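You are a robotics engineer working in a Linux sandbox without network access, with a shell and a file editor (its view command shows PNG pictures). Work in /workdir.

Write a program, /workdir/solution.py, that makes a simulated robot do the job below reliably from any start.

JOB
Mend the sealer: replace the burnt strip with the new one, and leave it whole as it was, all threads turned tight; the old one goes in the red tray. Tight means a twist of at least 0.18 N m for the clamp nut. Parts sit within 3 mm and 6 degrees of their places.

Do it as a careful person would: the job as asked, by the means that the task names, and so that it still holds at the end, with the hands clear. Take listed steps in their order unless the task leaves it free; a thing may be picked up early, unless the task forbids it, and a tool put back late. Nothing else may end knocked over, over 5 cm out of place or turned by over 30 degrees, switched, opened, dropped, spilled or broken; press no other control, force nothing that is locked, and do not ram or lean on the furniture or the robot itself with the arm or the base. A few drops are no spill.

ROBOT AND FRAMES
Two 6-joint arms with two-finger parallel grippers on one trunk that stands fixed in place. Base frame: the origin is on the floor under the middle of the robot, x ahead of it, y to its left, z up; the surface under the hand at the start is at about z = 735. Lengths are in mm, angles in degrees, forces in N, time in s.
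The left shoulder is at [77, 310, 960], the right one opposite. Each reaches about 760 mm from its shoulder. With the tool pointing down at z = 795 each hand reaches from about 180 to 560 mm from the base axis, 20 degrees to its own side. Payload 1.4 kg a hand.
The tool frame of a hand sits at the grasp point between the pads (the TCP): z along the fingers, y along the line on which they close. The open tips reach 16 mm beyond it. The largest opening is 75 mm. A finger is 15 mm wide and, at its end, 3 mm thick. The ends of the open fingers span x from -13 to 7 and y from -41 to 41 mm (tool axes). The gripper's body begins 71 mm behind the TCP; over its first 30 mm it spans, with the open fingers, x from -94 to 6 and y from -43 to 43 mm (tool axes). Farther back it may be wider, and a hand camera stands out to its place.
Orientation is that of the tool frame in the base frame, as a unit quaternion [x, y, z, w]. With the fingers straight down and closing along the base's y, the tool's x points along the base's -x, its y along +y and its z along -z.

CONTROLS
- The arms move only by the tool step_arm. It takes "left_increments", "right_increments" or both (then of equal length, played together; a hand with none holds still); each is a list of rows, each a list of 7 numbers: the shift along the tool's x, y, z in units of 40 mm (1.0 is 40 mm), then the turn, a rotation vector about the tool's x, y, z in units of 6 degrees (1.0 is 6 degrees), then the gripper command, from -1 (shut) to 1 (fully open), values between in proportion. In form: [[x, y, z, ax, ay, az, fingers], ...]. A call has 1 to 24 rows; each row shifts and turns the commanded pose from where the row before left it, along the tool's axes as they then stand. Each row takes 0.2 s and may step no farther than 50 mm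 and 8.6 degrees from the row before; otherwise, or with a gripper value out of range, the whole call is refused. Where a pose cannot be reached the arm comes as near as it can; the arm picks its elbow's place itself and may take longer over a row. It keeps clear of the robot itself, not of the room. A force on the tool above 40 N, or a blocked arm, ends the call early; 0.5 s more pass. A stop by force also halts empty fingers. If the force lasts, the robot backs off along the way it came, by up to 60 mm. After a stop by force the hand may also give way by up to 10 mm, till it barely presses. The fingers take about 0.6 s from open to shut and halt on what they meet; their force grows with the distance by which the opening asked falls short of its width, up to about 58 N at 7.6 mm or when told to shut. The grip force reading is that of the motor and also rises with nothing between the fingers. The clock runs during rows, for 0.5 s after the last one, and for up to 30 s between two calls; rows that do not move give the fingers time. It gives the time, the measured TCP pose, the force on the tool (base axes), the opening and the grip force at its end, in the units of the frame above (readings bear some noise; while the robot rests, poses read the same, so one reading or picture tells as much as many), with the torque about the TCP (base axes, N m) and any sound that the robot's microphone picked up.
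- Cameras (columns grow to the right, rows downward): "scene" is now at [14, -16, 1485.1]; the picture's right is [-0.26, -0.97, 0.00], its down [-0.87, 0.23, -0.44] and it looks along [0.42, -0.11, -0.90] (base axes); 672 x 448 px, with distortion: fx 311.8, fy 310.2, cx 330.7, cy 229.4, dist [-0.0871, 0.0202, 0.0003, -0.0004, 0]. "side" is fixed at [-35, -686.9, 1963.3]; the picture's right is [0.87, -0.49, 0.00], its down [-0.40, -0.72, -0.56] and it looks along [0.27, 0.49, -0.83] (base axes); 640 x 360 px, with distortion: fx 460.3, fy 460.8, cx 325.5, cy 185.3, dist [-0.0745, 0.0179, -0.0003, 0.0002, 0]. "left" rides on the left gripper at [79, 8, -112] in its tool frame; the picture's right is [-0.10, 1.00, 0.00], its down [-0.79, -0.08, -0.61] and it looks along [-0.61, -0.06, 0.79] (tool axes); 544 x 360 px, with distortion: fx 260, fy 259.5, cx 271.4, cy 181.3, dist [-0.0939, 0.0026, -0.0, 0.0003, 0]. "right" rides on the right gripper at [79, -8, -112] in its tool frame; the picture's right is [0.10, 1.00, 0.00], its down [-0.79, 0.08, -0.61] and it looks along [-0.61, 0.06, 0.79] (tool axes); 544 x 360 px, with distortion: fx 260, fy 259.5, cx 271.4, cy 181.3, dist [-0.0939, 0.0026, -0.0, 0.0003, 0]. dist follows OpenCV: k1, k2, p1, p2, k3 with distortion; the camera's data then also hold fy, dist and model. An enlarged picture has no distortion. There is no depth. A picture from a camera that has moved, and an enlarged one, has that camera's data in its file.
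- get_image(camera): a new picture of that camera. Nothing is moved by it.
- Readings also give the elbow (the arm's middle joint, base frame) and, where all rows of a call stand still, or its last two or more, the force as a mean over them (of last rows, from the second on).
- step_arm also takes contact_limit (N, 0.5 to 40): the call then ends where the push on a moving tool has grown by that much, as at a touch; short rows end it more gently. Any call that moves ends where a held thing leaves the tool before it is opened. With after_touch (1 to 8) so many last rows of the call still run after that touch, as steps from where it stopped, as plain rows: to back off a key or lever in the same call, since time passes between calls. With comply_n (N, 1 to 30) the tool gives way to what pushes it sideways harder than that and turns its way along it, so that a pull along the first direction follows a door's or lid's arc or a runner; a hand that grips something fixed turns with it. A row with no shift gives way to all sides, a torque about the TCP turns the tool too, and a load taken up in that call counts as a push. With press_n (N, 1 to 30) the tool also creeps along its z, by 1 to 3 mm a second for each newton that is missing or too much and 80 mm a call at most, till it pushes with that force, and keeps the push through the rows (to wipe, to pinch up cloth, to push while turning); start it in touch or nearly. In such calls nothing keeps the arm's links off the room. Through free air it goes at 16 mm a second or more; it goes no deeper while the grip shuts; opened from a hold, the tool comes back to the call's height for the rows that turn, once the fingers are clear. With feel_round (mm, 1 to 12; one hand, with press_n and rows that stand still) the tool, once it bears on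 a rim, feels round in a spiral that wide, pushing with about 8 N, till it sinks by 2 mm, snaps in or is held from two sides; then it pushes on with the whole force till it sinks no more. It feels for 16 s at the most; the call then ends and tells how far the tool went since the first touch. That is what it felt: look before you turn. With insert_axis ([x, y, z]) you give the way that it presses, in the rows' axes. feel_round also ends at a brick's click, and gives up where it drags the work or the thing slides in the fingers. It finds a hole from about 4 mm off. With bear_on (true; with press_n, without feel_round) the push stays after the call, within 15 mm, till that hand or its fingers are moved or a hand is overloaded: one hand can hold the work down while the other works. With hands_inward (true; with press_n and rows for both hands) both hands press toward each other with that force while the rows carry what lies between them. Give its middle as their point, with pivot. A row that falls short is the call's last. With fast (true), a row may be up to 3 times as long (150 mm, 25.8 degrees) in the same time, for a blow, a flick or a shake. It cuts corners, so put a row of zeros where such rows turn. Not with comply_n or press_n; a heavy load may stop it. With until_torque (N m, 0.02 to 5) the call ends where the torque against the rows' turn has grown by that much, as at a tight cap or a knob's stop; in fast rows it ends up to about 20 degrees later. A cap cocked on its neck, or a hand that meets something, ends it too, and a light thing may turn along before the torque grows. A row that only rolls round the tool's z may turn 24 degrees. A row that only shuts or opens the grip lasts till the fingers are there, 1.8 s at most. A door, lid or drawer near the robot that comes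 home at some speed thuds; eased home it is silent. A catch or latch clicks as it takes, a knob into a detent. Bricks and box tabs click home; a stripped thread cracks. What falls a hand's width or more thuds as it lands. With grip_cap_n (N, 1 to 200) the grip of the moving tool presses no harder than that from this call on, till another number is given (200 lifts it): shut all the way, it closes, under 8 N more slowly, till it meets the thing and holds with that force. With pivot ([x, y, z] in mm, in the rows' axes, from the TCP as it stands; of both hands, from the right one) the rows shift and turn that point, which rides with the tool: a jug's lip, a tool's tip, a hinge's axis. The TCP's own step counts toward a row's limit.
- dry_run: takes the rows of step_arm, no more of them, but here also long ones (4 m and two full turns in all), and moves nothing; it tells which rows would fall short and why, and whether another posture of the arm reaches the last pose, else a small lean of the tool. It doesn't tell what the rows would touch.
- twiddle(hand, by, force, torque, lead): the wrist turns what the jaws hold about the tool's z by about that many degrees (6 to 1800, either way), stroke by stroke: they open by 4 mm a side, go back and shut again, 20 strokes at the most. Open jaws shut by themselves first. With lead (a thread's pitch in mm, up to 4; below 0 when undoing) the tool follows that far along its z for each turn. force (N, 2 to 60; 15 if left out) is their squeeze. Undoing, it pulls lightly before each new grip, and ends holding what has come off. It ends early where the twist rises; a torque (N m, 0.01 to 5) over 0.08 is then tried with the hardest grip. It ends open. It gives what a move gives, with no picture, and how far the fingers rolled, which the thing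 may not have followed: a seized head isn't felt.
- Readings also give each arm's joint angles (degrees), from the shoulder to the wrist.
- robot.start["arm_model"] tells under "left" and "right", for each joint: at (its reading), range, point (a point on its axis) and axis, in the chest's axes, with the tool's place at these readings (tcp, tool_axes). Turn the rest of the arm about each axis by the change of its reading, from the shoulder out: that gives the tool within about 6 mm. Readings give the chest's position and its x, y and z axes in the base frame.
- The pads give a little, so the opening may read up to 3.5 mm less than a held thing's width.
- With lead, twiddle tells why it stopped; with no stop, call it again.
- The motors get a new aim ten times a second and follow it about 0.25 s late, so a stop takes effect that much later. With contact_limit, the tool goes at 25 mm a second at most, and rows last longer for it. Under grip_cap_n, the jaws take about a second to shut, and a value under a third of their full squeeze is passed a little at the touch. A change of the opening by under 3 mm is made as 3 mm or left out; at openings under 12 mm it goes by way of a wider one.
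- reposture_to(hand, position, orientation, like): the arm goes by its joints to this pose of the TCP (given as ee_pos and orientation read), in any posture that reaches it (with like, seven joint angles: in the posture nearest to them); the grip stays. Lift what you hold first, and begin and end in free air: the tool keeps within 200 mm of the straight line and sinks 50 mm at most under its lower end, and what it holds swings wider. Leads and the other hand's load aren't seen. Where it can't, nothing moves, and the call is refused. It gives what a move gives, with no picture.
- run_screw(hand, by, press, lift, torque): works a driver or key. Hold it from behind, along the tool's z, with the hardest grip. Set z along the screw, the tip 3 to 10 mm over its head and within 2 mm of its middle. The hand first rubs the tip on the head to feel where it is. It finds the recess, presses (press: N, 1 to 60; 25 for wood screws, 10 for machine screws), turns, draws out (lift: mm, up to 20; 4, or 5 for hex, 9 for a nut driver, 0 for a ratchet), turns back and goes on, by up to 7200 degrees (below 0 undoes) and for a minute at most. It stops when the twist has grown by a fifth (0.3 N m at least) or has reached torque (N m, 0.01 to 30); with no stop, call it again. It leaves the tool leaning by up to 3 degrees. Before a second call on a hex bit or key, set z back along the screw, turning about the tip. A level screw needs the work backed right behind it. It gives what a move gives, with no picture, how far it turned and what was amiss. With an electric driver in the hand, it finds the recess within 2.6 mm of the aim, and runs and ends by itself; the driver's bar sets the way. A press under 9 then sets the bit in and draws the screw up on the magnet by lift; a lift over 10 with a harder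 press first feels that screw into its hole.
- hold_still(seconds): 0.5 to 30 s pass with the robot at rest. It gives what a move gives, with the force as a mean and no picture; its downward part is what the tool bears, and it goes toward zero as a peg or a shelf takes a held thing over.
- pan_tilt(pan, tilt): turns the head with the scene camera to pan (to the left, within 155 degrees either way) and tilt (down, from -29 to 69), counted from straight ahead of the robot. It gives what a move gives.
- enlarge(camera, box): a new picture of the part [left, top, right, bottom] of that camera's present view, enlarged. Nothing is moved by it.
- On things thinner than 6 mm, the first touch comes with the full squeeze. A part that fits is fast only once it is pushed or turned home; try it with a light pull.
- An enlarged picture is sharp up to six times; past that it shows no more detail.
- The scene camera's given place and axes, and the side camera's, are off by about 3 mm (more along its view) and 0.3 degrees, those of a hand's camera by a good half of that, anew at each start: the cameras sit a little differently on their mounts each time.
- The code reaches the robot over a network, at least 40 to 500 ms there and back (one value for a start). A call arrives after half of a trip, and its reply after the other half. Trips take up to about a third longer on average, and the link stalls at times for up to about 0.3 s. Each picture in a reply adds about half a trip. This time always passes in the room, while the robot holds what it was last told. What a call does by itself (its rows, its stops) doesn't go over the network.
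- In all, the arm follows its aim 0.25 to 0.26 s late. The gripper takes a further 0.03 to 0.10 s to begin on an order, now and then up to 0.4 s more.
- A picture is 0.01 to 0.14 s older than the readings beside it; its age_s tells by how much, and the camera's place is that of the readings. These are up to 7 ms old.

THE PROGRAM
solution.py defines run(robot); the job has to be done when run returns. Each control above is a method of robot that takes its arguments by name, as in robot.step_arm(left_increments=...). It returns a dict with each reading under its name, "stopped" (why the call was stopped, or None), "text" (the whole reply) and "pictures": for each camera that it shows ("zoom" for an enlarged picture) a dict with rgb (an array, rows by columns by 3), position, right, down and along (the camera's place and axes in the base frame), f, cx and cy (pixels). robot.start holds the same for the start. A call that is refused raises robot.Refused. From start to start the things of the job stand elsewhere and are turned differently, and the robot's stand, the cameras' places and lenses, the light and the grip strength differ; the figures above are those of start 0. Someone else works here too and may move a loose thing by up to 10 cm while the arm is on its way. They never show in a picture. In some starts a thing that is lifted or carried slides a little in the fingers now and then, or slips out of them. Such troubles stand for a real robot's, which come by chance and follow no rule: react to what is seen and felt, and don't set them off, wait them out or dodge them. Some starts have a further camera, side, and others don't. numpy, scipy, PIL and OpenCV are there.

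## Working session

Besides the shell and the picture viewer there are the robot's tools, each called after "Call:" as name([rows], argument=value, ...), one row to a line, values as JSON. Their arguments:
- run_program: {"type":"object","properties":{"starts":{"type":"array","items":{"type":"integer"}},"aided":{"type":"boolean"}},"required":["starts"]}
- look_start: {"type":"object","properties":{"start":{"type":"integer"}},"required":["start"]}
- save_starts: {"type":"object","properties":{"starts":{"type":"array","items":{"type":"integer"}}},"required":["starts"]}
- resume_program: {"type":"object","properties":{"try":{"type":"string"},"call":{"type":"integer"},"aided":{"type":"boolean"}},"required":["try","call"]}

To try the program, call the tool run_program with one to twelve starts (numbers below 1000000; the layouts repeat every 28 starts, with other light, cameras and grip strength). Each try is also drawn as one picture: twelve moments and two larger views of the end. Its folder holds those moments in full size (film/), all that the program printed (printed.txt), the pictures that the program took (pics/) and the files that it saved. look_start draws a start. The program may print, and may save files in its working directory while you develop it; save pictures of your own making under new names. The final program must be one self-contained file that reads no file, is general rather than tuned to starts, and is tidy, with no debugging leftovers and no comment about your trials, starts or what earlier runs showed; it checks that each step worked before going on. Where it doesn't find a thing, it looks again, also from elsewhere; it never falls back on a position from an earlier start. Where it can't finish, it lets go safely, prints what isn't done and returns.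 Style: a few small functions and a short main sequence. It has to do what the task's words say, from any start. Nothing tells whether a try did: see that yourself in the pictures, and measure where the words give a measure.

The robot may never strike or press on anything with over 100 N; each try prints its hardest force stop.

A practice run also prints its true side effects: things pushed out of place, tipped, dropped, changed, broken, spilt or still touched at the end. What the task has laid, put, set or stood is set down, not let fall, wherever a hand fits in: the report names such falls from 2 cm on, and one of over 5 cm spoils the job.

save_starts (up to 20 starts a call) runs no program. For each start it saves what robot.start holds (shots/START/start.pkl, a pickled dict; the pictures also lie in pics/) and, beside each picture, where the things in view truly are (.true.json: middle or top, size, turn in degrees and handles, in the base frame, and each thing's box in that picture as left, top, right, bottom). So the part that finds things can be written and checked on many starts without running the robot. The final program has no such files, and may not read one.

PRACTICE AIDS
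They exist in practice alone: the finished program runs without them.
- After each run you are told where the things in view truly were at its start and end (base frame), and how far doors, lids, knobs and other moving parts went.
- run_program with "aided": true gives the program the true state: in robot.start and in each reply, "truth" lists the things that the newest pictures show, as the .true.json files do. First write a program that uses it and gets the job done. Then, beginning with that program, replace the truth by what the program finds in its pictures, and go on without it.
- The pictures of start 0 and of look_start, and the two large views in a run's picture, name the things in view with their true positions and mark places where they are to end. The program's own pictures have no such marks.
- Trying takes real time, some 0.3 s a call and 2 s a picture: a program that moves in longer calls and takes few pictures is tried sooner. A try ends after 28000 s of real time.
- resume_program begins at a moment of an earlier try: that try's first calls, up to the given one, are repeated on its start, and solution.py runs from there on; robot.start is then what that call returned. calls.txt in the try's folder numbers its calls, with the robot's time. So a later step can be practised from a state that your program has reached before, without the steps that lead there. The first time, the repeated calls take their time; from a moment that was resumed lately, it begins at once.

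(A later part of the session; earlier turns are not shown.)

```bash
cd /workdir && wc -l src/* && cat src/work.py
```

```text
  222 src/arm.py
  175 src/bench.py
   49 src/dev.py
   82 src/geom.py
  138 src/oldvis.py
  117 src/things.py
  212 src/vision.py
  246 src/work.py
 1241 total

# ---------------------------------------------------------------- the work

GRIP = 30      # N
TIGHT = .3     # N m


def pick(bench, arm, part):
    """Takes a part, undoing it first if it is a nut on its stud, and lifts it."""
    bench.engage(arm)
    arm.gape = part.gape
    stations = [(HOVER, 0 if part.round else 25), (15, 0)]
    bench.travel(arm, part.hand(part.pose, *stations[0]))
    for station in stations:
        arm.settle(part.hand(part.pose, *station), 2)
        expected = part.pose
        if part.seated:
            bench.orient(arm)
        else:
            bench.inspect(arm, part)
        if norm(gap(part.pose, expected)[[0, 1, 5]]) > 15:
            raise Mishap(f'the {part.name} has been moved')
        if part.seated and part.threaded:
            unscrew(bench, arm, part)
            break
    else:
        arm.settle(part.hand(part.pose))
        grasp(arm, part)
    part.seated = False
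    if arm.go(raised(arm.hand(), HOVER), pace=5, free=False):
        raise Mishap(f'the {part.name} is stuck')
    arm.watch()


def grasp(arm, part):
    arm.squeeze(GRIP)
    if abs(arm.opening - part.size[1]) > 3:
        raise Mishap(f'the fingers missed the {part.name}')
    arm.part, arm.hold = part, inv(part.grip)


def release(arm):
    part = arm.part
    arm.relax()
    arm.open(part.gape)
    arm.go(raised(arm.hand(), 30), pace=12)
    arm.go(arm.hand() @ at(-15 * (not part.round), 0, HOVER - 30), pace=12)


def strokes(bench, arm, nut):
    """The hand's pose on a nut by its yaw and the nut's height, and the yaws that a stroke spans."""
    hand = lambda yaw, height: nut.hand(bench.sealer @ nut.seat @ at(yaw=yaw), height)
    yaws = [yaw for yaw in range(-105, 106, 5) if bench.ease(arm, nut, bench.sealer @ nut.seat @ at(yaw=yaw)) > 3]
    run = max(np.split(yaws, np.flatnonzero(np.diff(yaws) > 5) + 1), key=len)
    spare = max(0, run[-1] - run[0] - 180) / 2
    log('   strokes', arm.side, run[0], run[-1])
    return hand, run[0] + spare, run[-1] - spare


def unscrew(bench, arm, nut):
    """Turns a nut stroke by stroke until it comes along at a light pull."""
    hand, first, last = strokes(bench, arm, nut)
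    for yaw in last, first:
        bench.travel(arm, hand(yaw, 35))
        bench.orient(arm)
    height = max(0, (nut.pose - bench.sealer @ nut.seat)[2, 3])
    while height < 12:
        arm.settle(hand(first, height), 1.5, 3)
        bench.orient(arm)
        arm.settle(hand(first, height), 1.5, 2)
        grasp(arm, nut)
        arm.follow(line(hand(first, height), hand(last, height))[1:], free=False)
        nut.pose, before = raised(bench.sealer @ nut.seat, height), arm.hand()[2, 3]
        arm.go(hand(last, height + 10), free=False)
        log('   pull', round(height, 1), round(arm.hand()[2, 3] - before, 1), arm.force, arm.opening, truly(nut, nut.pose))
        if arm.hand()[2, 3] > before + 5:
            return
        arm.go(hand(last, height), free=False)
        arm.open(nut.gape)
        height += (last - first) / 360
        arm.follow(line(hand(last, height), hand(first, height))[2::2], fast=True)
    raise Mishap(f'the {nut.name} does not come off')


def set_down(bench, arm, place):
    part = arm.part
    bench.travel(arm, raised(place, HOVER) @ inv(arm.hold))
    arm.calibrate(bench.sealer)
    arm.watch()
    arm.go(raised(place, 12) @ inv(arm.hold), pace=12)
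    arm.go(raised(place, -4) @ inv(arm.hold), pace=4, free=False)
    part.pose = arm.hand() @ arm.hold
    log('   down', gap(part.pose, place), arm.force)
    release(arm)
    bench.inspect(arm, part)


def discard(bench, arm, place):
    """Lays the held part in the tray, wherever that is by now."""
    part, tray = arm.part, bench.parts['tray']
    inside = inv(upright(tray.pose)) @ place
    for _ in range(3):
        bench.travel(arm, place @ at(-60, 0, 60) @ inv(arm.hold))
        bench.inspect(arm, tray)
        aimed, place = place, upright(tray.pose) @ inside
        if norm(gap(place, aimed)) < 15:
            break
    set_down(bench, arm, place)
    if tray.distance(apply(part.pose, part.points)).min() < 0:
        raise Mishap(f'the {part.name} is not in the tray')


def lower(arm, place, height, **options):
    """Lowers the held part to a height over a place. Returns how high its holes then are."""
    arm.go(raised(place, height) @ inv(arm.hold), free=False, **options)
    return heights(arm, place)


def heights(arm, place):
    arm.watch()
    holes = arm.part.holes(inv(place) @ arm.hand() @ arm.hold)
    log('   holes', (holes - arm.part.holes(np.eye(4))).ravel(), arm.force)
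    return holes[:, 2]


def insert(bench, arm, place):
    """Brings the held part's holes over its pins or studs and lowers it onto them."""
    part = arm.part
    top = (PIN_TOP if part.hole == PIN else STUD_TOP) - part.seat[2, 3]
    bench.travel(arm, raised(place, HOVER) @ inv(arm.hold))
    for attempt in range(5):
        for k in range(5):
            bench.orient(arm)
            arm.watch()
            if k > 1 and arm.miss(raised(place, top + 4) @ inv(arm.hold)) < .8:
                break
            arm.settle(raised(place, top + (4 if k else 12)) @ inv(arm.hold), .6, 4)
        log('ALIGNED', part.name, k, gap(arm.hand() @ arm.hold, place))
        save('aligned', bench)
        depth = lower(arm, place, top - 7, pace=2)
        for radius in 2, 3.5:
            if depth.max() > top - 2.5:
                wiggle(arm, raised(place, top - 7), radius)
                depth = heights(arm, place)
        if depth.max() < top - 2.5 and (part.threaded or lower(arm, place, -4, pace=3).max() < 3.5):
            log('INSERTED', part.name, attempt)
            return
        arm.go(raised(place, top + 12) @ inv(arm.hold), pace=5, free=False)
    raise Mishap(f'the {part.name} does not go on')


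def wiggle(arm, place, radius):
    """Slides the held part in a growing spiral, swinging it a little if it is long."""
    s = np.linspace(0, 1, 45)[1:] ** .6
    swing = np.degrees(radius / arm.part.hole) * .6 if arm.part.hole else 0
    path = [at(radius * r * np.cos(20 * r), radius * r * np.sin(20 * r), 0, swing * r * np.sin(47 * r)) for r in s]
    log('   wiggle', radius)
    arm.follow([place @ T @ inv(arm.hold) for T in path + [np.eye(4)]], free=False)


def tighten(bench, arm, nut):
    """Turns a nut that sits on the tip of its stud down, stroke by stroke, until it is tight."""
    hand, last, first = strokes(bench, arm, nut)
    height, yaw = 6, yaw_of(inv(bench.sealer) @ arm.hand())
    for k in range(int(3600 / (first - last))):
        before = arm.moment
        stopped = arm.follow(line(hand(yaw, height - 2), hand(last, height - 2.5))[1:], free=False, until_torque=TIGHT)
        turned = yaw - yaw_of(inv(bench.sealer) @ arm.hand())
        height = max(0, height - turned / 360)
        log('   stroke', k, round(turned), round(height, 1), stopped, before, arm.moment, arm.force, arm.opening)
        if stopped:
            save('stop', bench)
            return
        arm.open(nut.gape)
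        arm.follow(line(arm.hand(), hand(first, height))[2::2], fast=True)
        arm.settle(hand(first, height), 1.5, 3)
        bench.orient(arm)
        arm.settle(hand(first, height), 1.5, 2)
        log('   nut', truly(nut, raised(bench.sealer @ nut.seat, height)))
        save('stroke', bench)
        grasp(arm, nut)
        yaw = first
    raise Mishap(f'the {nut.name} does not get tight')


def fasten(bench, arm, place):
    part = arm.part
    insert(bench, arm, place)
    part.pose = place
    if part.threaded:
        tighten(bench, arm, part)
    release(arm)
    bench.inspect(arm, part)
    if not part.seated:
        raise Mishap(f'the {part.name} is not in its place')


def recover(bench):
    """Sets down whatever a hand still holds, and lifts the hands off the work."""
    for arm in bench.arms:
        if arm.part and arm.opening > arm.part.size[1] - 4:
            part = arm.part
            arm.go(raised(arm.hand(), 20), pace=5, free=False)
            place = next(place for spot in bench.free_places(part) for place in part.turned(spot)
                         if bench.ease(arm, part, place) > 3 and abs(yaw_of(place) - yaw_of(arm.hand())) < 110)
            bench.travel(arm, part.hand(place, HOVER))
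            arm.go(part.hand(place, -3), pace=5, free=False)
            part.pose = place
            release(arm)
        elif arm.gape == 0:
            arm.open(42)
            arm.go(raised(arm.hand(), 20), pace=12)


def move(bench, name, where):
    """Brings a part to the mat, into the tray or to its seat, trying again after any mishap."""
    part, tray = bench.parts[name], bench.parts['tray']
    for _ in range(8):
        goal, finish = {'mat': (None, set_down), 'seat': (bench.sealer @ part.seat, fasten),
                        'tray': (raised(upright(tray.pose), TRAY_FLOOR), discard)}[where]
        try:
            arm, part.pose, place, final = bench.plan(part, goal)
            log('MOVE', name, where, arm.side, gap(part.pose, bench.sealer)[[0, 1, 5]], gap(place, bench.sealer)[[0, 1, 5]], final)
            pick(bench, arm, part)
            save('picked', bench)
            (finish if final else set_down)(bench, arm, place)
            if final:
                save('moved ' + name, bench)
                return
        except Mishap as mishap:
            log('MISHAP', mishap)
            recover(bench)
    raise Failed(f'the {name} could not be brought to its place')


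def take_stock(bench):
    strip = bench.parts['new strip']
    bench.survey(strip)
    bench.parts['rests'].pose, strip.pose = strip.pose, raised(strip.pose, 8)
    bench.survey(bench.parts['tray'])


STEPS = [('right nut', 'mat'), ('left nut', 'mat'), ('left collar', 'mat'), ('right collar', 'mat'),
         ('cover', 'mat'), ('burnt strip', 'tray'), ('new strip', 'seat'), ('cover', 'seat'),
         ('right collar', 'seat'), ('left collar', 'seat'), ('left nut', 'seat'), ('right nut', 'seat')]
```

```bash
cd /workdir && grep -v settle runs/018_start0/log.txt | sed -n '351,$p' | cut -c1-260 | head -120
```

```text
[881 1125]    look [ 1.74 -1.64 -0.35 -0.01 -0.41 -0.04] tip [  0.61 118.95  27.99] sd [0.33 0.79 0.21]
[881 1125]    nut ERR [0.   0.   0.21] yaw 0.0 TRUE [  0.  120.   20.5] yaw 148.0 tilt 0
[881 1125] CHECKPOINT stroke call 881
[882 1126]    squeeze 26.0
[883 1133]    stroke 1 170 5.2 False [-0.17 -0.02 -0.03] [-0.07 -0.34  0.1 ] [-8.2  2.7  0.5] 26.0
[886 1137]    look [-0.41 -0.97  0.29  0.02  0.04 -0.12] tip [ -0.29 119.2   27.89] sd [0.35 0.85 0.21]
[886 1137]    nut ERR [ 0.    0.   -0.26] yaw 0.0 TRUE [  0.  120.   20.5] yaw -15.0 tilt 0
[886 1137] CHECKPOINT stroke call 886
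[887 1138]    squeeze 25.6
[888 1144]    stroke 2 170 4.8 False [-0.17 -0.06  0.02] [ 0.03 -0.02  0.05] [-3.8  1.5  1.2] 25.6
[891 1148]    look [-0.66 -1.14 -0.03  0.07  0.04 -0.18] tip [  0.25 118.55  26.94] sd [0.32 0.82 0.2 ]
[891 1148]    nut ERR [0.   0.   0.27] yaw 0.0 TRUE [  0.  120.   19.5] yaw -178.0 tilt 0
[891 1148] CHECKPOINT stroke call 891
[892 1150]    squeeze 25.8
[893 1155]    stroke 3 170 4.3 False [-0.09  0.   -0.02] [-0.03 -0.26  0.06] [-8.3  2.4  0.5] 25.8
[898 1161]    look [ 1.22  0.61  0.03 -0.08 -0.22 -0.01] tip [ -0.21 119.97  24.95] sd [0.4  1.23 0.21]
[898 1161]    nut ERR [ 0.    0.   -0.21] yaw 0.0 TRUE [  0.  120.   19.5] yaw 21.0 tilt 0
[898 1161] CHECKPOINT stroke call 898
[899 1163]    squeeze 25.6
[900 1168]    stroke 4 170 3.8 False [ 0.    0.   -0.02] [ 0.06 -0.01  0.02] [-5.1  1.2 -0.3] 25.6
[903 1172]    look [-0.69 -0.65  0.14 -0.08  0.22 -0.15] tip [ -0.98 119.71  25.2 ] sd [0.38 0.99 0.23]
[903 1172]    nut ERR [0.   0.   0.32] yaw 0.0 TRUE [  0.  120.   18.5] yaw -149.0 tilt 0
[903 1172] CHECKPOINT stroke call 903
[904 1174]    squeeze 25.8
[905 1179]    stroke 5 170 3.3 False [-0.1  -0.07 -0.06] [-0.06 -0.04  0.08] [-6.3  1.3  0.2] 25.8
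[908 1183]    look [-0.3  -0.5   0.18 -0.03  0.02  0.06] tip [ -0.06 119.62  25.64] sd [0.34 0.89 0.21]
[908 1183]    nut ERR [ 0.    0.   -0.15] yaw 0.0 TRUE [  0.  120.   18.5] yaw 49.0 tilt 0
[908 1183] CHECKPOINT stroke call 908
[909 1184]    squeeze 25.6
[910 1190]    stroke 6 170 2.9 False [-0.13  0.    0.02] [0.11 0.17 0.04] [-5.8  2.   0.7] 25.6
[914 1194]    look [ 0.89  0.96 -0.76  0.14 -0.19  0.1 ] tip [  0.95 122.19  23.55] sd [0.39 0.66 0.2 ]
[915 1195]    nut ERR [0.   0.   0.38] yaw 0.0 TRUE [  0.  120.   17.5] yaw -114.0 tilt 0
[915 1195] CHECKPOINT stroke call 915
[916 1197]    squeeze 26.0
[917 1202]    stroke 7 170 2.4 False [-0.06  0.07 -0.03] [0.1  0.06 0.08] [-4.7  1.3 -0.7] 25.8
[920 1206]    look [-0.25 -0.2   0.63 -0.09  0.2  -0.09] tip [ -0.79 119.29  24.26] sd [0.39 0.86 0.22]
[920 1206]    nut ERR [ 0.   0.  -0.1] yaw 0.0 TRUE [  0.  120.   17.5] yaw 76.0 tilt 0
[920 1206] CHECKPOINT stroke call 920
[921 1208]    squeeze 25.6
[922 1213]    stroke 8 170 1.9 False [-0.03  0.07 -0.01] [ 0.   -0.02  0.05] [-4.5  1.6  1.2] 25.6
[925 1217]    look [-0.49 -0.81  0.2   0.05 -0.04  0.17] tip [ -0.54 119.58  23.24] sd [0.34 0.82 0.2 ]
[925 1217]    nut ERR [0.   0.   0.43] yaw 0.0 TRUE [  0.  120.   16.5] yaw -87.0 tilt 0
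[925 1217] CHECKPOINT stroke call 925
[926 1219]    squeeze 25.8
[927 1225]    stroke 9 170 1.5 False [-0.12 -0.02  0.02] [0.05 0.15 0.07] [-5.3  0.9  0.4] 25.8
[930 1229]    look [ 0.37  0.24 -0.15  0.15  0.04  0.14] tip [ -0.45 120.15  21.26] sd [0.38 1.   0.22]
[930 1229]    nut ERR [ 0.    0.   -0.04] yaw 0.0 TRUE [  0.  120.   16.5] yaw 112.0 tilt 0
[930 1229] CHECKPOINT stroke call 930
[931 1231]    squeeze 25.8
[932 1237]    stroke 10 170 1.0 False [-0.04  0.12  0.03] [0.04 0.03 0.03] [-4.2  1.   0.1] 25.6
[935 1241]    look [-0.31 -0.74  0.22 -0.04 -0.03  0.08] tip [ -0.12 119.66  21.9 ] sd [0.32 0.89 0.19]
[935 1241]    nut ERR [ 0.    0.   -0.51] yaw 0.0 TRUE [  0.  120.   16.5] yaw -52.0 tilt 0
[935 1241] CHECKPOINT stroke call 935
[936 1242]    squeeze 25.6
[937 1248]    stroke 11 170 0.5 False [0.03 0.24 0.02] [ 0.01 -0.02  0.1 ] [-7.9  2.7  0.4] 25.6
[940 1252]    look [-0.4  -0.92 -0.29  0.15  0.01  0.06] tip [ -1.09 118.94  20.76] sd [0.3  1.04 0.19]
[940 1252]    nut ERR [0.   0.   0.02] yaw 0.0 TRUE [  0.  120.   15.5] yaw 146.0 tilt 0
[940 1252] CHECKPOINT stroke call 940
[941 1254]    squeeze 25.8
[942 1261]    stroke 12 170 0.0 False [-0.09  0.04 -0.03] [0.03 0.01 0.09] [-4.9  1.3  0.7] 25.8
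[945 1265]    look [-0.4  -0.71  0.05  0.11  0.01  0.03] tip [  0.13 119.57  21.86] sd [0.32 1.03 0.2 ]
[945 1265]    nut ERR [ 0.    0.   -0.46] yaw 0.0 TRUE [  0.  120.   15.5] yaw -17.0 tilt 0
[945 1265] CHECKPOINT stroke call 945
[946 1267]    squeeze 25.2
[947 1272]    stroke 13 169 0 False [0.14 0.27 0.02] [0.08 0.03 0.26] [-4.9  0.3  0.4] 25.8
[950 1276]    look [ 0.42 -0.24 -0.13  0.   -0.05  0.21] tip [ -0.4  120.47  20.56] sd [0.31 1.   0.19]
[950 1276]    nut ERR [0.  0.  0.5] yaw 0.0 TRUE [  0.  120.   14.5] yaw -130.0 tilt 0
[950 1276] CHECKPOINT stroke call 950
[951 1278]    squeeze 25.6
[952 1283] STOP stopped in row 14 (left hand): the torque grew by the amount asked; the commanded pose is now the measured one ['clock: 1283.1', "left joints allow a turn about the tool's z of: [120.0, -120.0]", 'stopped in row 14 (left hand): the torque grew 
[952 1283]    stroke 14 94 0 stopped in row 14 (left hand): the torque grew by the amount asked; the commanded pose is now the measured one [0.01 0.01 0.02] [ 0.19 -0.19  0.  ] [-0.9 -0.5 -0.3] 25.6
[952 1283] CHECKPOINT stop call 952
[957 1287]    look [-0.97  3.67  0.3  -0.06  0.21  0.13] tip [  1.6  119.67  59.87] sd [0.4  0.24 0.31]
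[958 1287]    found left nut [ -1.56 121.45  17.62  -0.11  -0.05  -0.21] True ERR [-1.13  1.47  3.12] yaw 0.0 TRUE [  0.  120.   14.5] yaw -131.0 tilt 0
[958 1287] CHECKPOINT moved left nut call 958
```

```bash
cd /workdir && cat src/geom.py src/dev.py src/vision.py src/things.py
```

```text
import itertools

import cv2
import numpy as np
from numpy.linalg import inv, norm
from scipy.ndimage import gaussian_filter1d
from scipy.spatial.transform import Rotation


class Mishap(Exception):
    """A step went other than planned; it may be tried again."""


class Failed(Exception):
    """A step can't be done."""


# ---------------------------------------------------------------- poses (4 x 4; mm and degrees)

def unit(v):
    return v / (norm(v, axis=-1, keepdims=True) + 1e-12)


def pose(position=(0, 0, 0), axes=np.eye(3)):
    T = np.eye(4)
    T[:3, :3], T[:3, 3] = axes, position
    return T


def twist(x):
    return pose(x[:3], cv2.Rodrigues(np.radians(np.array(x[3:6], float)))[0])


def untwist(T):
    return np.r_[T[:3, 3], np.degrees(Rotation.from_matrix(T[:3, :3]).as_rotvec())]


def at(x=0, y=0, z=0, yaw=0):
    return twist([x, y, z, 0, 0, yaw])


def apply(T, points):
    return np.asarray(points) @ T[:3, :3].T + T[:3, 3]


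def nudge(T, x):
    """T shifted and turned about its own origin, in the outer frame's axes."""
    return pose(T[:3, 3] + x[:3], twist(x)[:3, :3] @ T[:3, :3])


def gap(A, B):
    """The nudge that takes B to A."""
    return np.r_[A[:3, 3] - B[:3, 3], untwist(A @ inv(B))[3:]]


def raised(T, height):
    return pose((0, 0, height)) @ T


def yaw_of(T):
    return np.degrees(np.arctan2(T[1, 0], T[0, 0]))


def upright(T):
    return at(*T[:3, 3], yaw_of(T))


def line(start, end, pace=25):
    """Poses from start to end, at most pace mm and 7.5 degrees apart."""
    a, b = untwist(start), untwist(end)
    count = int(max(norm((b - a)[:3]) / pace, norm((b - a)[3:]) / 7.5)) + 1
    return [twist(x) for x in np.linspace(a, b, count + 1)]


def spread(*deviations):
    return np.diag(np.square(deviations, dtype=float))


def outside(points, low, high):
    """How far each point lies outside a box."""
    return np.maximum(np.subtract(low, points), np.subtract(points, high)).max(-1)

import pickle, json, os, time
np.set_printoptions(precision=2, suppress=True, linewidth=200)
LOG = open('log.txt', 'w'); REC = open('fits.pkl', 'wb'); DRAW = False; FITS = []
class Proxy:
    n = 0; last = {}; truth = []; pic = None; bench = None
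    def __init__(s, robot): s.robot = robot; s.start = robot.start; s.Refused = robot.Refused; Proxy.last = robot.start; Proxy.start0 = {k: {c: dict(p, rgb=None) for c, p in v.items()} if k == 'pictures' else v for k, v in robot.start.items()}; Proxy.truth = robot.start.get('truth', [])
    def __getattr__(s, name):
        def call(**kw):
            r = getattr(s.robot, name)(**kw); Proxy.n += 1
            if 'clock' in r: Proxy.last = r
            if r.get('pictures') and 'truth' in r: Proxy.truth = r['truth']
            if any(w in r['text'] for w in ('thud', 'click', 'crack', 'sound')): log('SOUND', [l for l in r['text'].split('\n') if any(w in l for w in ('thud', 'click', 'crack', 'sound'))])
            return r
        return call
def log(*a): print('[%d %.0f]' % (Proxy.n, Proxy.last.get('clock', 0)), *a, file=LOG, flush=True)
def true_S():
    S = Proxy.bench and Proxy.bench.sealer
    return None if S is None else at(round((S[0, 3] + 5) / 50) * 50 - 5, round(S[1, 3] / 50) * 50, 804)
def truly(part, seen):
    """seen - true, in the sealer's frame"""
    S = true_S(); key = part.name.split()[-1] if 'strip' not in part.name else part.name
    ts = [t for t in Proxy.truth if 'centre' in t and t['name'].endswith(key)]
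    if not ts or S is None: return ''
    seen = S @ inv(Proxy.bench.sealer) @ seen; c = apply(seen, [0, 0, part.size[2] / 2])
    t = min(ts, key=lambda t: norm(t['centre'] - c))
    return 'ERR %s yaw %.1f TRUE %s yaw %s tilt %s' % (c - t['centre'], 0 if part.round else (yaw_of(seen) - t['yaw'] + 90) % 180 - 90, t['centre'] - S[:3, 3] - [0, 0, part.size[2] / 2], t['yaw'], t['tilt'])
def save(tag, bench):
    arms = [dict({k: v for k, v in vars(a).items() if k not in ('robot', 'wide', 'part')}, part=a.part and a.part.name) for a in bench.arms]
    parts = {n: {k: v for k, v in vars(p).items() if k in ('pose', 'seated', 'tight')} for n, p in bench.parts.items()}
    pickle.dump((Proxy.n, bench.sealer, arms, parts, Proxy.start0), open('ck_%d.pkl' % Proxy.n, 'wb')); log('CHECKPOINT', tag, 'call', Proxy.n)
def restore(path, robot):
    n, S, arms, parts, start = pickle.load(open(path, 'rb')); Proxy.n = n; Proxy.start0 = start
    robot.start = dict(start, **robot.start); robot.start['pictures'] = {c: dict(p, rgb=np.zeros((360, 544, 3), np.uint8)) for c, p in start['pictures'].items()}; bench = Proxy.bench = Bench(robot); bench.sealer = S
    for a, d in zip(bench.arms, arms): vars(a).update(d); a.part = a.part and bench.parts[a.part]
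    for n, d in parts.items(): vars(bench.parts[n]).update(d)
    return bench
def log_view(arm, picture, view, around): view.n = Proxy.n; view.side = arm.side if arm else 'scene'; view.held = bool(arm and arm.part); view.hand = arm and arm.hand(); view.opening = arm and arm.opening
def log_fit(view, pixels, matched, seen, weakest, guess, shape, doubt, pivot, result, good):
    n = getattr(view, 'n', Proxy.n)
    if not good or weakest < .25: log('   FIT', shape.__name__, 'good' if good else 'BAD', matched.sum(), seen.sum(), round(weakest, 2))
    if REC:
        pickle.dump(dict(n=n, side=getattr(view, 'side', 'scene'), jpg=cv2.imencode('.jpg', view.rgb.astype(np.uint8), [1, 95, cv2.IMWRITE_JPEG_SAMPLING_FACTOR, cv2.IMWRITE_JPEG_SAMPLING_FACTOR_444])[1], free=cv2.imencode('.png', view.free.astype(np.uint8))[1], picture={k: v for k, v in view.picture.items() if k != 'rgb'}, camera=view.camera, hand=getattr(view, 'hand', None), held=getattr(view, 'held', False), opening=getattr(view, 'opening', 0),
            guess=guess, shape=shape.__name__, doubt=doubt, pivot=pivot, result=result, good=good, score=(matched.sum(), seen.sum(), weakest), truth=Proxy.truth, S=Proxy.bench and Proxy.bench.sealer, trueS=true_S(), dots=(pixels.astype(np.float32), matched, seen)), REC); REC.flush()
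    if DRAW: FITS.append(drawn(view.rgb, view.free, pixels, matched, seen)); del FITS[:-24]
def drawn(rgb, free, pixels, matched, seen):
    im = cv2.resize(np.clip(255 * (rgb[..., ::-1] / 255.) ** .7 * (.7 + .3 * free[..., None]), 0, 255).astype(np.uint8), None, fx=2, fy=2, interpolation=cv2.INTER_CUBIC)
    for u, m, s in zip(pixels, matched, seen):
        cv2.circle(im, tuple(int((a + .5) * 32 - 8) for a in u), 28, (0, 255, 0) if m else (0, 0, 255) if s else (255, 255, 0), -1, cv2.LINE_AA, 4)
    return im

# ---------------------------------------------------------------- pictures

MAT_TINT = np.array([-.12, -.22])  # log(red / green) and log(blue / green) of the green mat
TONES = {  # how much a tint belongs to one of the sealer's plain colours, from 0 to 1
    'blue': lambda r, b: np.clip((b - r - .15) / .5, 0, 1),
    'tan': lambda r, b: np.clip((r - b - .1) / .6, 0, 1),
    'red': lambda r, b: np.clip((r - .3) / .4, 0, 1),
    'green': lambda r, b: np.clip((.25 - r) / .4, 0, 1) * np.clip((.15 - b) / .2, 0, 1)}


def sample(image, pixels):
    return cv2.remap(image, pixels.astype(np.float32), None, cv2.INTER_LINEAR)


class View:
    """A picture with its camera's lens and pose, and a mask of where it shows the room."""

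    def __init__(self, picture, camera=None):
        axes = np.transpose([picture['right'], picture['down'], picture['along']])
        stated = pose(picture['position'], Rotation.from_matrix(axes).as_matrix())
        self.camera = stated if camera is None else camera
        self.focal = np.array([picture['f'], picture.get('fy', picture['f'])])
        self.centre = np.array([picture['cx'], picture['cy']])
        self.lens = np.array(picture.get('dist', [0] * 5), float)
        self.rgb = picture['rgb'].astype(np.float32)
        self.picture = picture  # dev
        r, g, b = cv2.split(np.log(cv2.GaussianBlur(self.rgb, (0, 0), .7) + 8))
        self.tint = np.dstack([r - g, b - g, (r + g + b) / 3])
        self.free = np.zeros(r.shape, np.float32)
        self.free[1:-1, 1:-1] = 1

    def project(self, points):
        seen = apply(inv(self.camera), points)
        xy = seen[..., :2] / np.maximum(seen[..., 2:], 1e-3)
        k1, k2, p1, p2, _ = self.lens
        r2 = np.minimum((xy * xy).sum(-1, keepdims=True), 2.6)
        xy = np.clip(xy, -9, 9)
        bent = xy * (1 + k1 * r2 + k2 * r2 * r2) + 2 * xy[..., :1] * xy[..., 1:] * [p1, p2]
        return self.centre + self.focal * (bent + (r2 + 2 * xy * xy) * [p2, p1])

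    def mask(self, corners):
        outline = cv2.convexHull(self.project(corners).astype(np.int32))
        cv2.fillConvexPoly(self.free, outline, 0)
        cv2.polylines(self.free, [outline], True, 0, int(self.focal[0] / 45))

    def likeness(self, colour):
        """How much each pixel has a colour, which is given relative to the mat's."""
        green = norm(self.tint[..., :2] - MAT_TINT, axis=2) < .12
        mat = np.median(self.tint[green], 0) if green.sum() > 200 else np.r_[MAT_TINT, 4.4]
        red, blue, light = cv2.split((self.tint - mat).astype(np.float32))
        (r, b), leeway, (darkest, lightest) = colour
        off = np.maximum(darkest - light, 0) + np.maximum(light - lightest, 0)
        return np.exp(-((red - r) ** 2 + (blue - b) ** 2) / (2 * leeway ** 2) - off ** 2 / .06)


def enlarged(robot, camera, pixels, wide, zoom):
    """An enlarged picture that holds some pixels of a camera's wide view."""
    size = np.array(wide.free.shape[::-1])
    low, high = np.clip(pixels.min(0) - 15, 0, size), np.clip(pixels.max(0) + 15, 0, size)
    half = np.maximum(high - low, size / zoom) / 2
    middle = np.clip((low + high) / 2, half, size - half)
    box = [int(v) for v in (*(middle - half), *(middle + half))]
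    return robot.enlarge(camera=camera, box=box)['pictures']['zoom']


def search(view, colour, size, frame, level, span, usable):
    """Finds an upright patch of a colour and size, within span of a frame's origin.

    usable(points) weighs the places, from 0 to 1. Returns the best pose and its score."""
    step, (length, width, height) = 2, size
    x, y = np.meshgrid(*(np.arange(-half, half + 1, step) for half in span), indexing='ij')
    points = apply(frame, np.dstack([x, y, np.full(x.shape, level + .75 * height)]))
    pixels = view.project(points)
    free = sample(view.free, pixels)
    match = sample(view.likeness(colour), pixels) * free + .3 * (1 - free)
    weight = usable(points)
    reach = int(length / 2 + 16) // step * step
    u, v = np.meshgrid(*[np.arange(-reach, reach + 1, step)] * 2, indexing='ij')
    best = -1, None
    for yaw in range(0, 180, 2) if length > width else [0]:
        along, across = apply(at(yaw=-yaw), np.dstack([u, v, u * 0])).transpose(2, 0, 1)[:2]
        outside = (np.maximum(abs(along) - length / 2, abs(across) - width / 2) if length > width
                   else np.hypot(u, v) - width / 2)
        inner, rim = outside < 0, (outside > 3) & (outside < 14)
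        kernel = (inner / inner.sum() - rim / rim.sum()).astype(np.float32)
        score = cv2.filter2D(match, -1, kernel, borderType=cv2.BORDER_CONSTANT) * weight
        i = np.unravel_index(score.argmax(), score.shape)
        if score[i] > best[0]:
            best = score[i], frame @ at(x[i], y[i], level, yaw)
    return best[1], best[0]


# An edge set is an array [points, outward normals, tangents] x count x 3, in a thing's frame.

def box_edges(eye, low, high, spacing, radius=0, creases=False):
    """The outline of a box with rounded edges, as seen from eye."""
    low, high, axes, edges = np.add(low, radius), np.subtract(high, radius), np.eye(3), []
    for a, sb, sc in itertools.product(range(3), (-1, 1), (-1, 1)):
        b, c = (a + 1) % 3, (a + 2) % 3
        corner = axes[b] * (high if sb > 0 else low) + axes[c] * (high if sc > 0 else low)
        faces = int(sb * (eye - corner)[b] > 0) + int(sc * (eye - corner)[c] > 0)
        if faces == 1 or faces == 2 and creases:
            normal = unit(np.cross(axes[a], eye - corner))
            normal *= 1 if normal @ (sb * axes[b] + sc * axes[c]) > 0 else -1
            stops = np.linspace(low[a], high[a], int((high - low)[a] / spacing) + 2)[1:-1]
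            edges += [(corner + radius * normal + s * axes[a], normal, axes[a]) for s in stops]
    return np.reshape(edges, (-1, 3, 3)).transpose(1, 0, 2)


def flat_edges(low, high, z, spacing):
    """The outline of a level rectangle."""
    above = np.r_[np.add(low, high) / 2, z + 1e4]
    return box_edges(above, (*low, z), (*high, z), spacing)


def ring_edges(centre, radius, count):
    angle = np.linspace(0, 2 * np.pi, count, endpoint=False)
    normal = np.c_[np.cos(angle), np.sin(angle), 0 * angle]
    return np.array([centre + radius * normal, normal, np.cross([0, 0, 1], normal)])


def hidden(eye, points, low, high):
    """Whether a box stands between the eye and each point."""
    ray = points - eye + 1e-6
    a, b = (np.array(low) - eye) / ray, (np.array(high) - eye) / ray
    enter, leave = np.minimum(a, b).max(-1), np.maximum(a, b).min(-1)
    return (enter < leave) & (enter < 1) & (leave > 0)


def trace(view, place, shape, pivot):
    """A shape's edge points in the picture, their normals, and how a nudge about pivot moves them."""
    sets = shape(apply(inv(place), view.camera[:3, 3]))
    points, normals, tangents = np.concatenate([edges for _, edges in sets], 1) @ place[:3, :3].T
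    tones = np.concatenate([[tone] * edges.shape[1] for tone, edges in sets])
    points += place[:3, 3]
    pixels = view.project(points)
    shift = lambda step: view.project(points + step) - pixels
    across = unit(shift(tangents * .1))[:, ::-1] * [1, -1]
    across *= np.where((shift(normals * .1) * across).sum(1) < 0, -1, 1)[:, None]
    slope = np.stack([(shift(axis * .01) * across).sum(1) * 100 for axis in np.eye(3)], 1)
    J = np.c_[slope, np.radians(np.cross(points - pivot, slope))]
    near = (pixels > -30).all(1) & (pixels < np.add(view.free.shape[::-1], 30)).all(1)
    return pixels[near], across[near], J[near], tones[near]


def contrast(view, pixels, across, tones, reach):
    """How strong an edge lies at each offset from each point, and where that can be seen."""
    probes = pixels[:, None] + across[:, None] * np.arange(-reach - 3, reach + 4)[:, None]
    step = lambda rows: cv2.filter2D(rows, -1, np.array([[1, 1, 1, 0, -1, -1, -1]]) / 3)[:, 3:-3]
    tint = sample(view.tint, probes)
    strength = np.tanh(norm(step(tint), axis=2) / .25)
    for tone, shade in TONES.items():
        if tone in tones:
            strength[tones == tone] = np.maximum(step(shade(tint[..., 0], tint[..., 1])), 0)[tones == tone]
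    free = cv2.erode(sample(view.free, probes), np.ones((1, 7)))[:, 3:-3] > .99
    return strength * free, free


def crossing(view, pixels, across):
    """Moves rough edge points to where the colour is halfway between the two sides."""
    offsets = np.arange(-3, 3.1, .5)
    for _ in range(2):
        colours = sample(view.rgb, pixels[:, None] + across[:, None] * offsets[:, None])
        inner, outer = colours[:, :2].mean(1, keepdims=True), colours[:, -2:].mean(1, keepdims=True)
        share = ((colours - outer) * (inner - outer)).sum(2) / (((inner - outer) ** 2).sum(2) + 1)
        pixels = pixels + across * (np.clip(share, 0, 1).mean(1, keepdims=True) - .5) * 6.5
    return pixels


def fit(view, guess, shape, doubt, pivot, least=.3):
    """Lays a shape's edges on the picture's, starting from a guess with a covariance about pivot.

    Returns the pose and its covariance. The pose is None unless most of the outline agrees with
    it, and at least a given share of the evidence for each single direction."""
    placed = lambda x: pose(pivot) @ twist(x) @ pose(-pivot) @ guess
    random, x, prior, scatter = np.random.default_rng(0), np.zeros(6), inv(doubt), doubt
    for _ in range(2):
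        pixels, across, J, tones = trace(view, placed(x), shape, pivot)
        if len(pixels) < 10:
            return None, doubt
        reach = int(np.clip(3.5 * np.percentile(((J @ scatter) * J).sum(1), 80) ** .5, 12, 70))
        strength, step = contrast(view, pixels, across, tones, reach)[0], np.zeros(6)
        for blur in reach / np.array([5, 6, 8, 12]):
            soft = gaussian_filter1d(strength, blur, axis=1) * blur
            soft[:, [0, -1]] = 0
            tries = random.multivariate_normal(step, scatter, 1500)
            columns = np.clip(np.rint(tries @ J.T).astype(int) + reach, 0, 2 * reach)
            gain = soft[np.arange(len(soft)), columns].sum(1) - (((tries + x) @ prior) * (tries + x)).sum(1) / 2
            best = tries[np.argsort(-gain)[:40]]
            step, scatter = best.mean(0), np.cov(best.T) * 1.5
        x, scatter = x + step, scatter * 4 + doubt * .01
    for reach, scale in (8, 3), (5, 1.5), (3, .8), (3, .6):
        pixels, across, J, tones = trace(view, placed(x), shape, pivot)
        if len(pixels) < 10:
            return None, doubt
        strength, free = contrast(view, pixels, across, tones, reach)
        peak, seen = strength.argmax(1) - reach, free.all(1)
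        found = seen & (strength.max(1) > .35) & (abs(peak) < reach)
        offset = ((crossing(view, pixels + across * peak[:, None], across) - pixels) * across).sum(1)
        step = np.zeros(6)
        for _ in range(5):
            weight = found / (1 + ((offset - J @ step) / scale) ** 2)
            information = J.T @ (J * weight[:, None]) + prior
            step = np.linalg.solve(information, J.T @ (weight * offset) - prior @ x)
        x = x + step
    matched = found & (abs(offset - J @ step) < 1.3)
    shares = np.linalg.solve(J[seen].T @ J[seen] + prior, J[matched].T @ J[matched] + prior)
    weakest = np.linalg.eigvals(shares).real.min()
    good = matched.sum() > max(30, seen.sum() / 2) and weakest > least
    log_fit(view, pixels + across * (J @ step)[:, None], matched, seen, weakest, guess, shape, doubt, pivot, placed(x), good)
    return placed(x) if good else None, inv(information)

# ---------------------------------------------------------------- the things

# The sealer's frame lies on its top, midway between the studs, with y along them and x toward
# the lid. A part's frame lies in the middle of its underside, with x along its length.
TABLE, MAT = -69, -58                   # the heights of their tops
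TRAY_FLOOR = 4                          # above the tray's underside
MAT_LOW, MAT_HIGH = (-210.8, -417.2), (110.6, 417.2)
STUD, STUD_TOP, PIN, PIN_TOP = 120, 27, 85, 9
BODY = (-29.8, -150, -53.5), (69.9, 150, 0)
LID = (55.6, -109.4, 40.8), (71.9, 109.4, 69.7)
PAD = (52.2, -97.7, 48.5), (55.6, 97.7, 62.1)
KNOB = (-42, -92, -44), (-29, -64, -14)
LEGS = [((56, y - 14, 1), (73, y + 14, 40)) for y in (-70, 70)]
STUDS = [((-3, y - 3, 0), (3, y + 3, STUD_TOP)) for y in (-STUD, STUD)]
CLAMPS = [((-15, y - 17, 1), (15, y + 17, 32)) for y in (-STUD, STUD)]
LEAFLET = (128, -220, -70), (330, 220, 200)
OBSTACLES = [BODY, LID, PAD, KNOB, LEAFLET, *LEGS, *STUDS]
# Colours: tint relative to the mat's, its leeway, and the range of relative brightness.
BLUE = (-.28, .5), .16, (-1, 1)
PALE = (.19, .1), .09, (.3, 3)
BLACK = (.18, .14), .1, (-3, -.3)
BROWN = (.31, .05), .1, (-1.5, .2)
TAN = (.41, -.29), .1, (-.3, 3)
RED = (1.1, .05), .3, (-1.5, 1)


def sealer_shape(eye):
    sets = [('blue', box_edges(eye, *BODY, 6, 5.4), [LID, PAD]),
            ('blue', box_edges(eye, *LID, 8, 3.2), [BODY, PAD]),
            ('red', box_edges(eye, *PAD, 5, .5), [BODY] + [LID] * int(eye[0] > 56)),
            ('green', flat_edges(MAT_LOW, MAT_HIGH, MAT - .7, 14), [BODY, LID, PAD])]
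    blocked = lambda points, boxes: np.any(
        [hidden(eye, points, np.subtract(low, 1), np.add(high, 1)) for low, high in boxes], 0)
    return [(tone, edges[:, ~blocked(edges[0], boxes + LEGS + CLAMPS + [KNOB])])
            for tone, edges, boxes in sets]


def disc_edges(eye, radius, bottom, top):
    foot = ring_edges([0, 0, bottom], radius, 60)
    facing = (unit(eye - foot[0]) * foot[1]).sum(1) > .1
    return [('any', edges) for edges in (
        ring_edges([0, 0, top], radius, 60), foot[:, facing], ring_edges([0, 0, top], 3.25, 20))]


def collar_shape(eye):
    return disc_edges(eye, 12.87, 0, 11)


def nut_shape(eye):
    return disc_edges(eye, 12.8, 5, 15)


def strip_shape(eye):
    end = np.sign(eye[0])
    body = box_edges(eye, (-96, -7, 0), (96, 7, 10), 2.5, .3, creases=True)
    stripe = flat_edges((-80, -2), (80, 2), 10, 3.9)
    return [('any', edges[:, edges[0, :, 0] * end > -79])
            for edges in (body, stripe, ring_edges([end * PIN, 0, 10], 3, 20))]


def cover_shape(eye):
    end = np.sign(eye[0])
    tab = flat_edges((end * 119 - 17, -12.4), (end * 119 + 17, 12.4), 4, 2.5)
    return [('tan', box_edges(eye, (-101.7, -12.55, 11.35), (101.7, 12.55, 14), 2, .3)),
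            ('any', tab[:, abs(tab[0, :, 0]) > 104]), ('any', ring_edges([end * STUD, 0, 4], 4.1, 20))]


def tray_shape(eye):
    return [('red', box_edges(eye, (-120, -42.5, 0), (120, 42.5, 26), 5, 3))]


class Part:
    """A loose thing: its looks, its seat on the sealer, its grip, and where it was last seen."""

    def __init__(self, name, size, colour=None, shape=None, seat=None, grip=None, hole=0, patch=None):
        self.name, self.size, self.colour, self.shape = name, size, colour, shape
        self.seat, self.grip, self.hole, self.patch = seat, grip, hole, patch or size
        self.round, self.threaded = size[0] == size[1], shape is nut_shape
        self.pose, self.seated = None, False
        length, width, height = size
        self.gape, self.low, self.high = width + 16, (-length / 2, -width / 2, 0), (length / 2, width / 2, height)
        self.points = np.array(list(itertools.product(
            np.linspace(-length / 2, length / 2, length // 12 + 1), (-width / 2, width / 2), (0, height))))

    def turned(self, place):
        """The same place under each yaw at which the part looks alike."""
        if self.round:
            return [at(*place[:3, 3], yaw) for yaw in sorted(range(-105, 106, 15), key=abs)]
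        return [place, place @ at(yaw=180)]

    def hand(self, place, height=0, back=0):
        """The pose of a hand that grips it at a place, or that stands above and back from there."""
        return upright(place @ self.grip) @ at(-back, 0, height)

    def holes(self, place):
        return apply(place, np.outer((-1, 1), (self.hole, 0, 0)))

    def distance(self, points):
        local = apply(inv(self.pose), points)
        hollow = -outside(local[:, :2], (-115, -38), (115, 38)) if self.name == 'tray' else -99
        return np.maximum(outside(local, self.low, self.high), hollow)


def make_parts():
    # Long parts are held toward the camera's end, so that this end shows beside the fingers.
    strip = strip_shape, at(yaw=90), at(-30, 0, 4.5), PIN
    parts = [Part('new strip', (192, 14, 10), PALE, *strip),
             Part('burnt strip', (192, 14, 10), BROWN, *strip),
             Part('cover', (272, 25, 14), TAN, cover_shape, at(yaw=90), at(-70, 0, 5), STUD, (203, 25, 18)),
             Part('tray', (240, 85, 26), RED, tray_shape),
             Part('rests', (130, 50, 8))]
    for side, y in ('left', STUD), ('right', -STUD):
        parts += [Part(side + ' collar', (26, 26, 11), PALE, collar_shape, at(0, y, 4), at(z=4.5)),
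                  Part(side + ' nut', (26, 26, 15), BLACK, nut_shape, at(0, y, 15), at(z=6))]
    return {part.name: part for part in parts}
```

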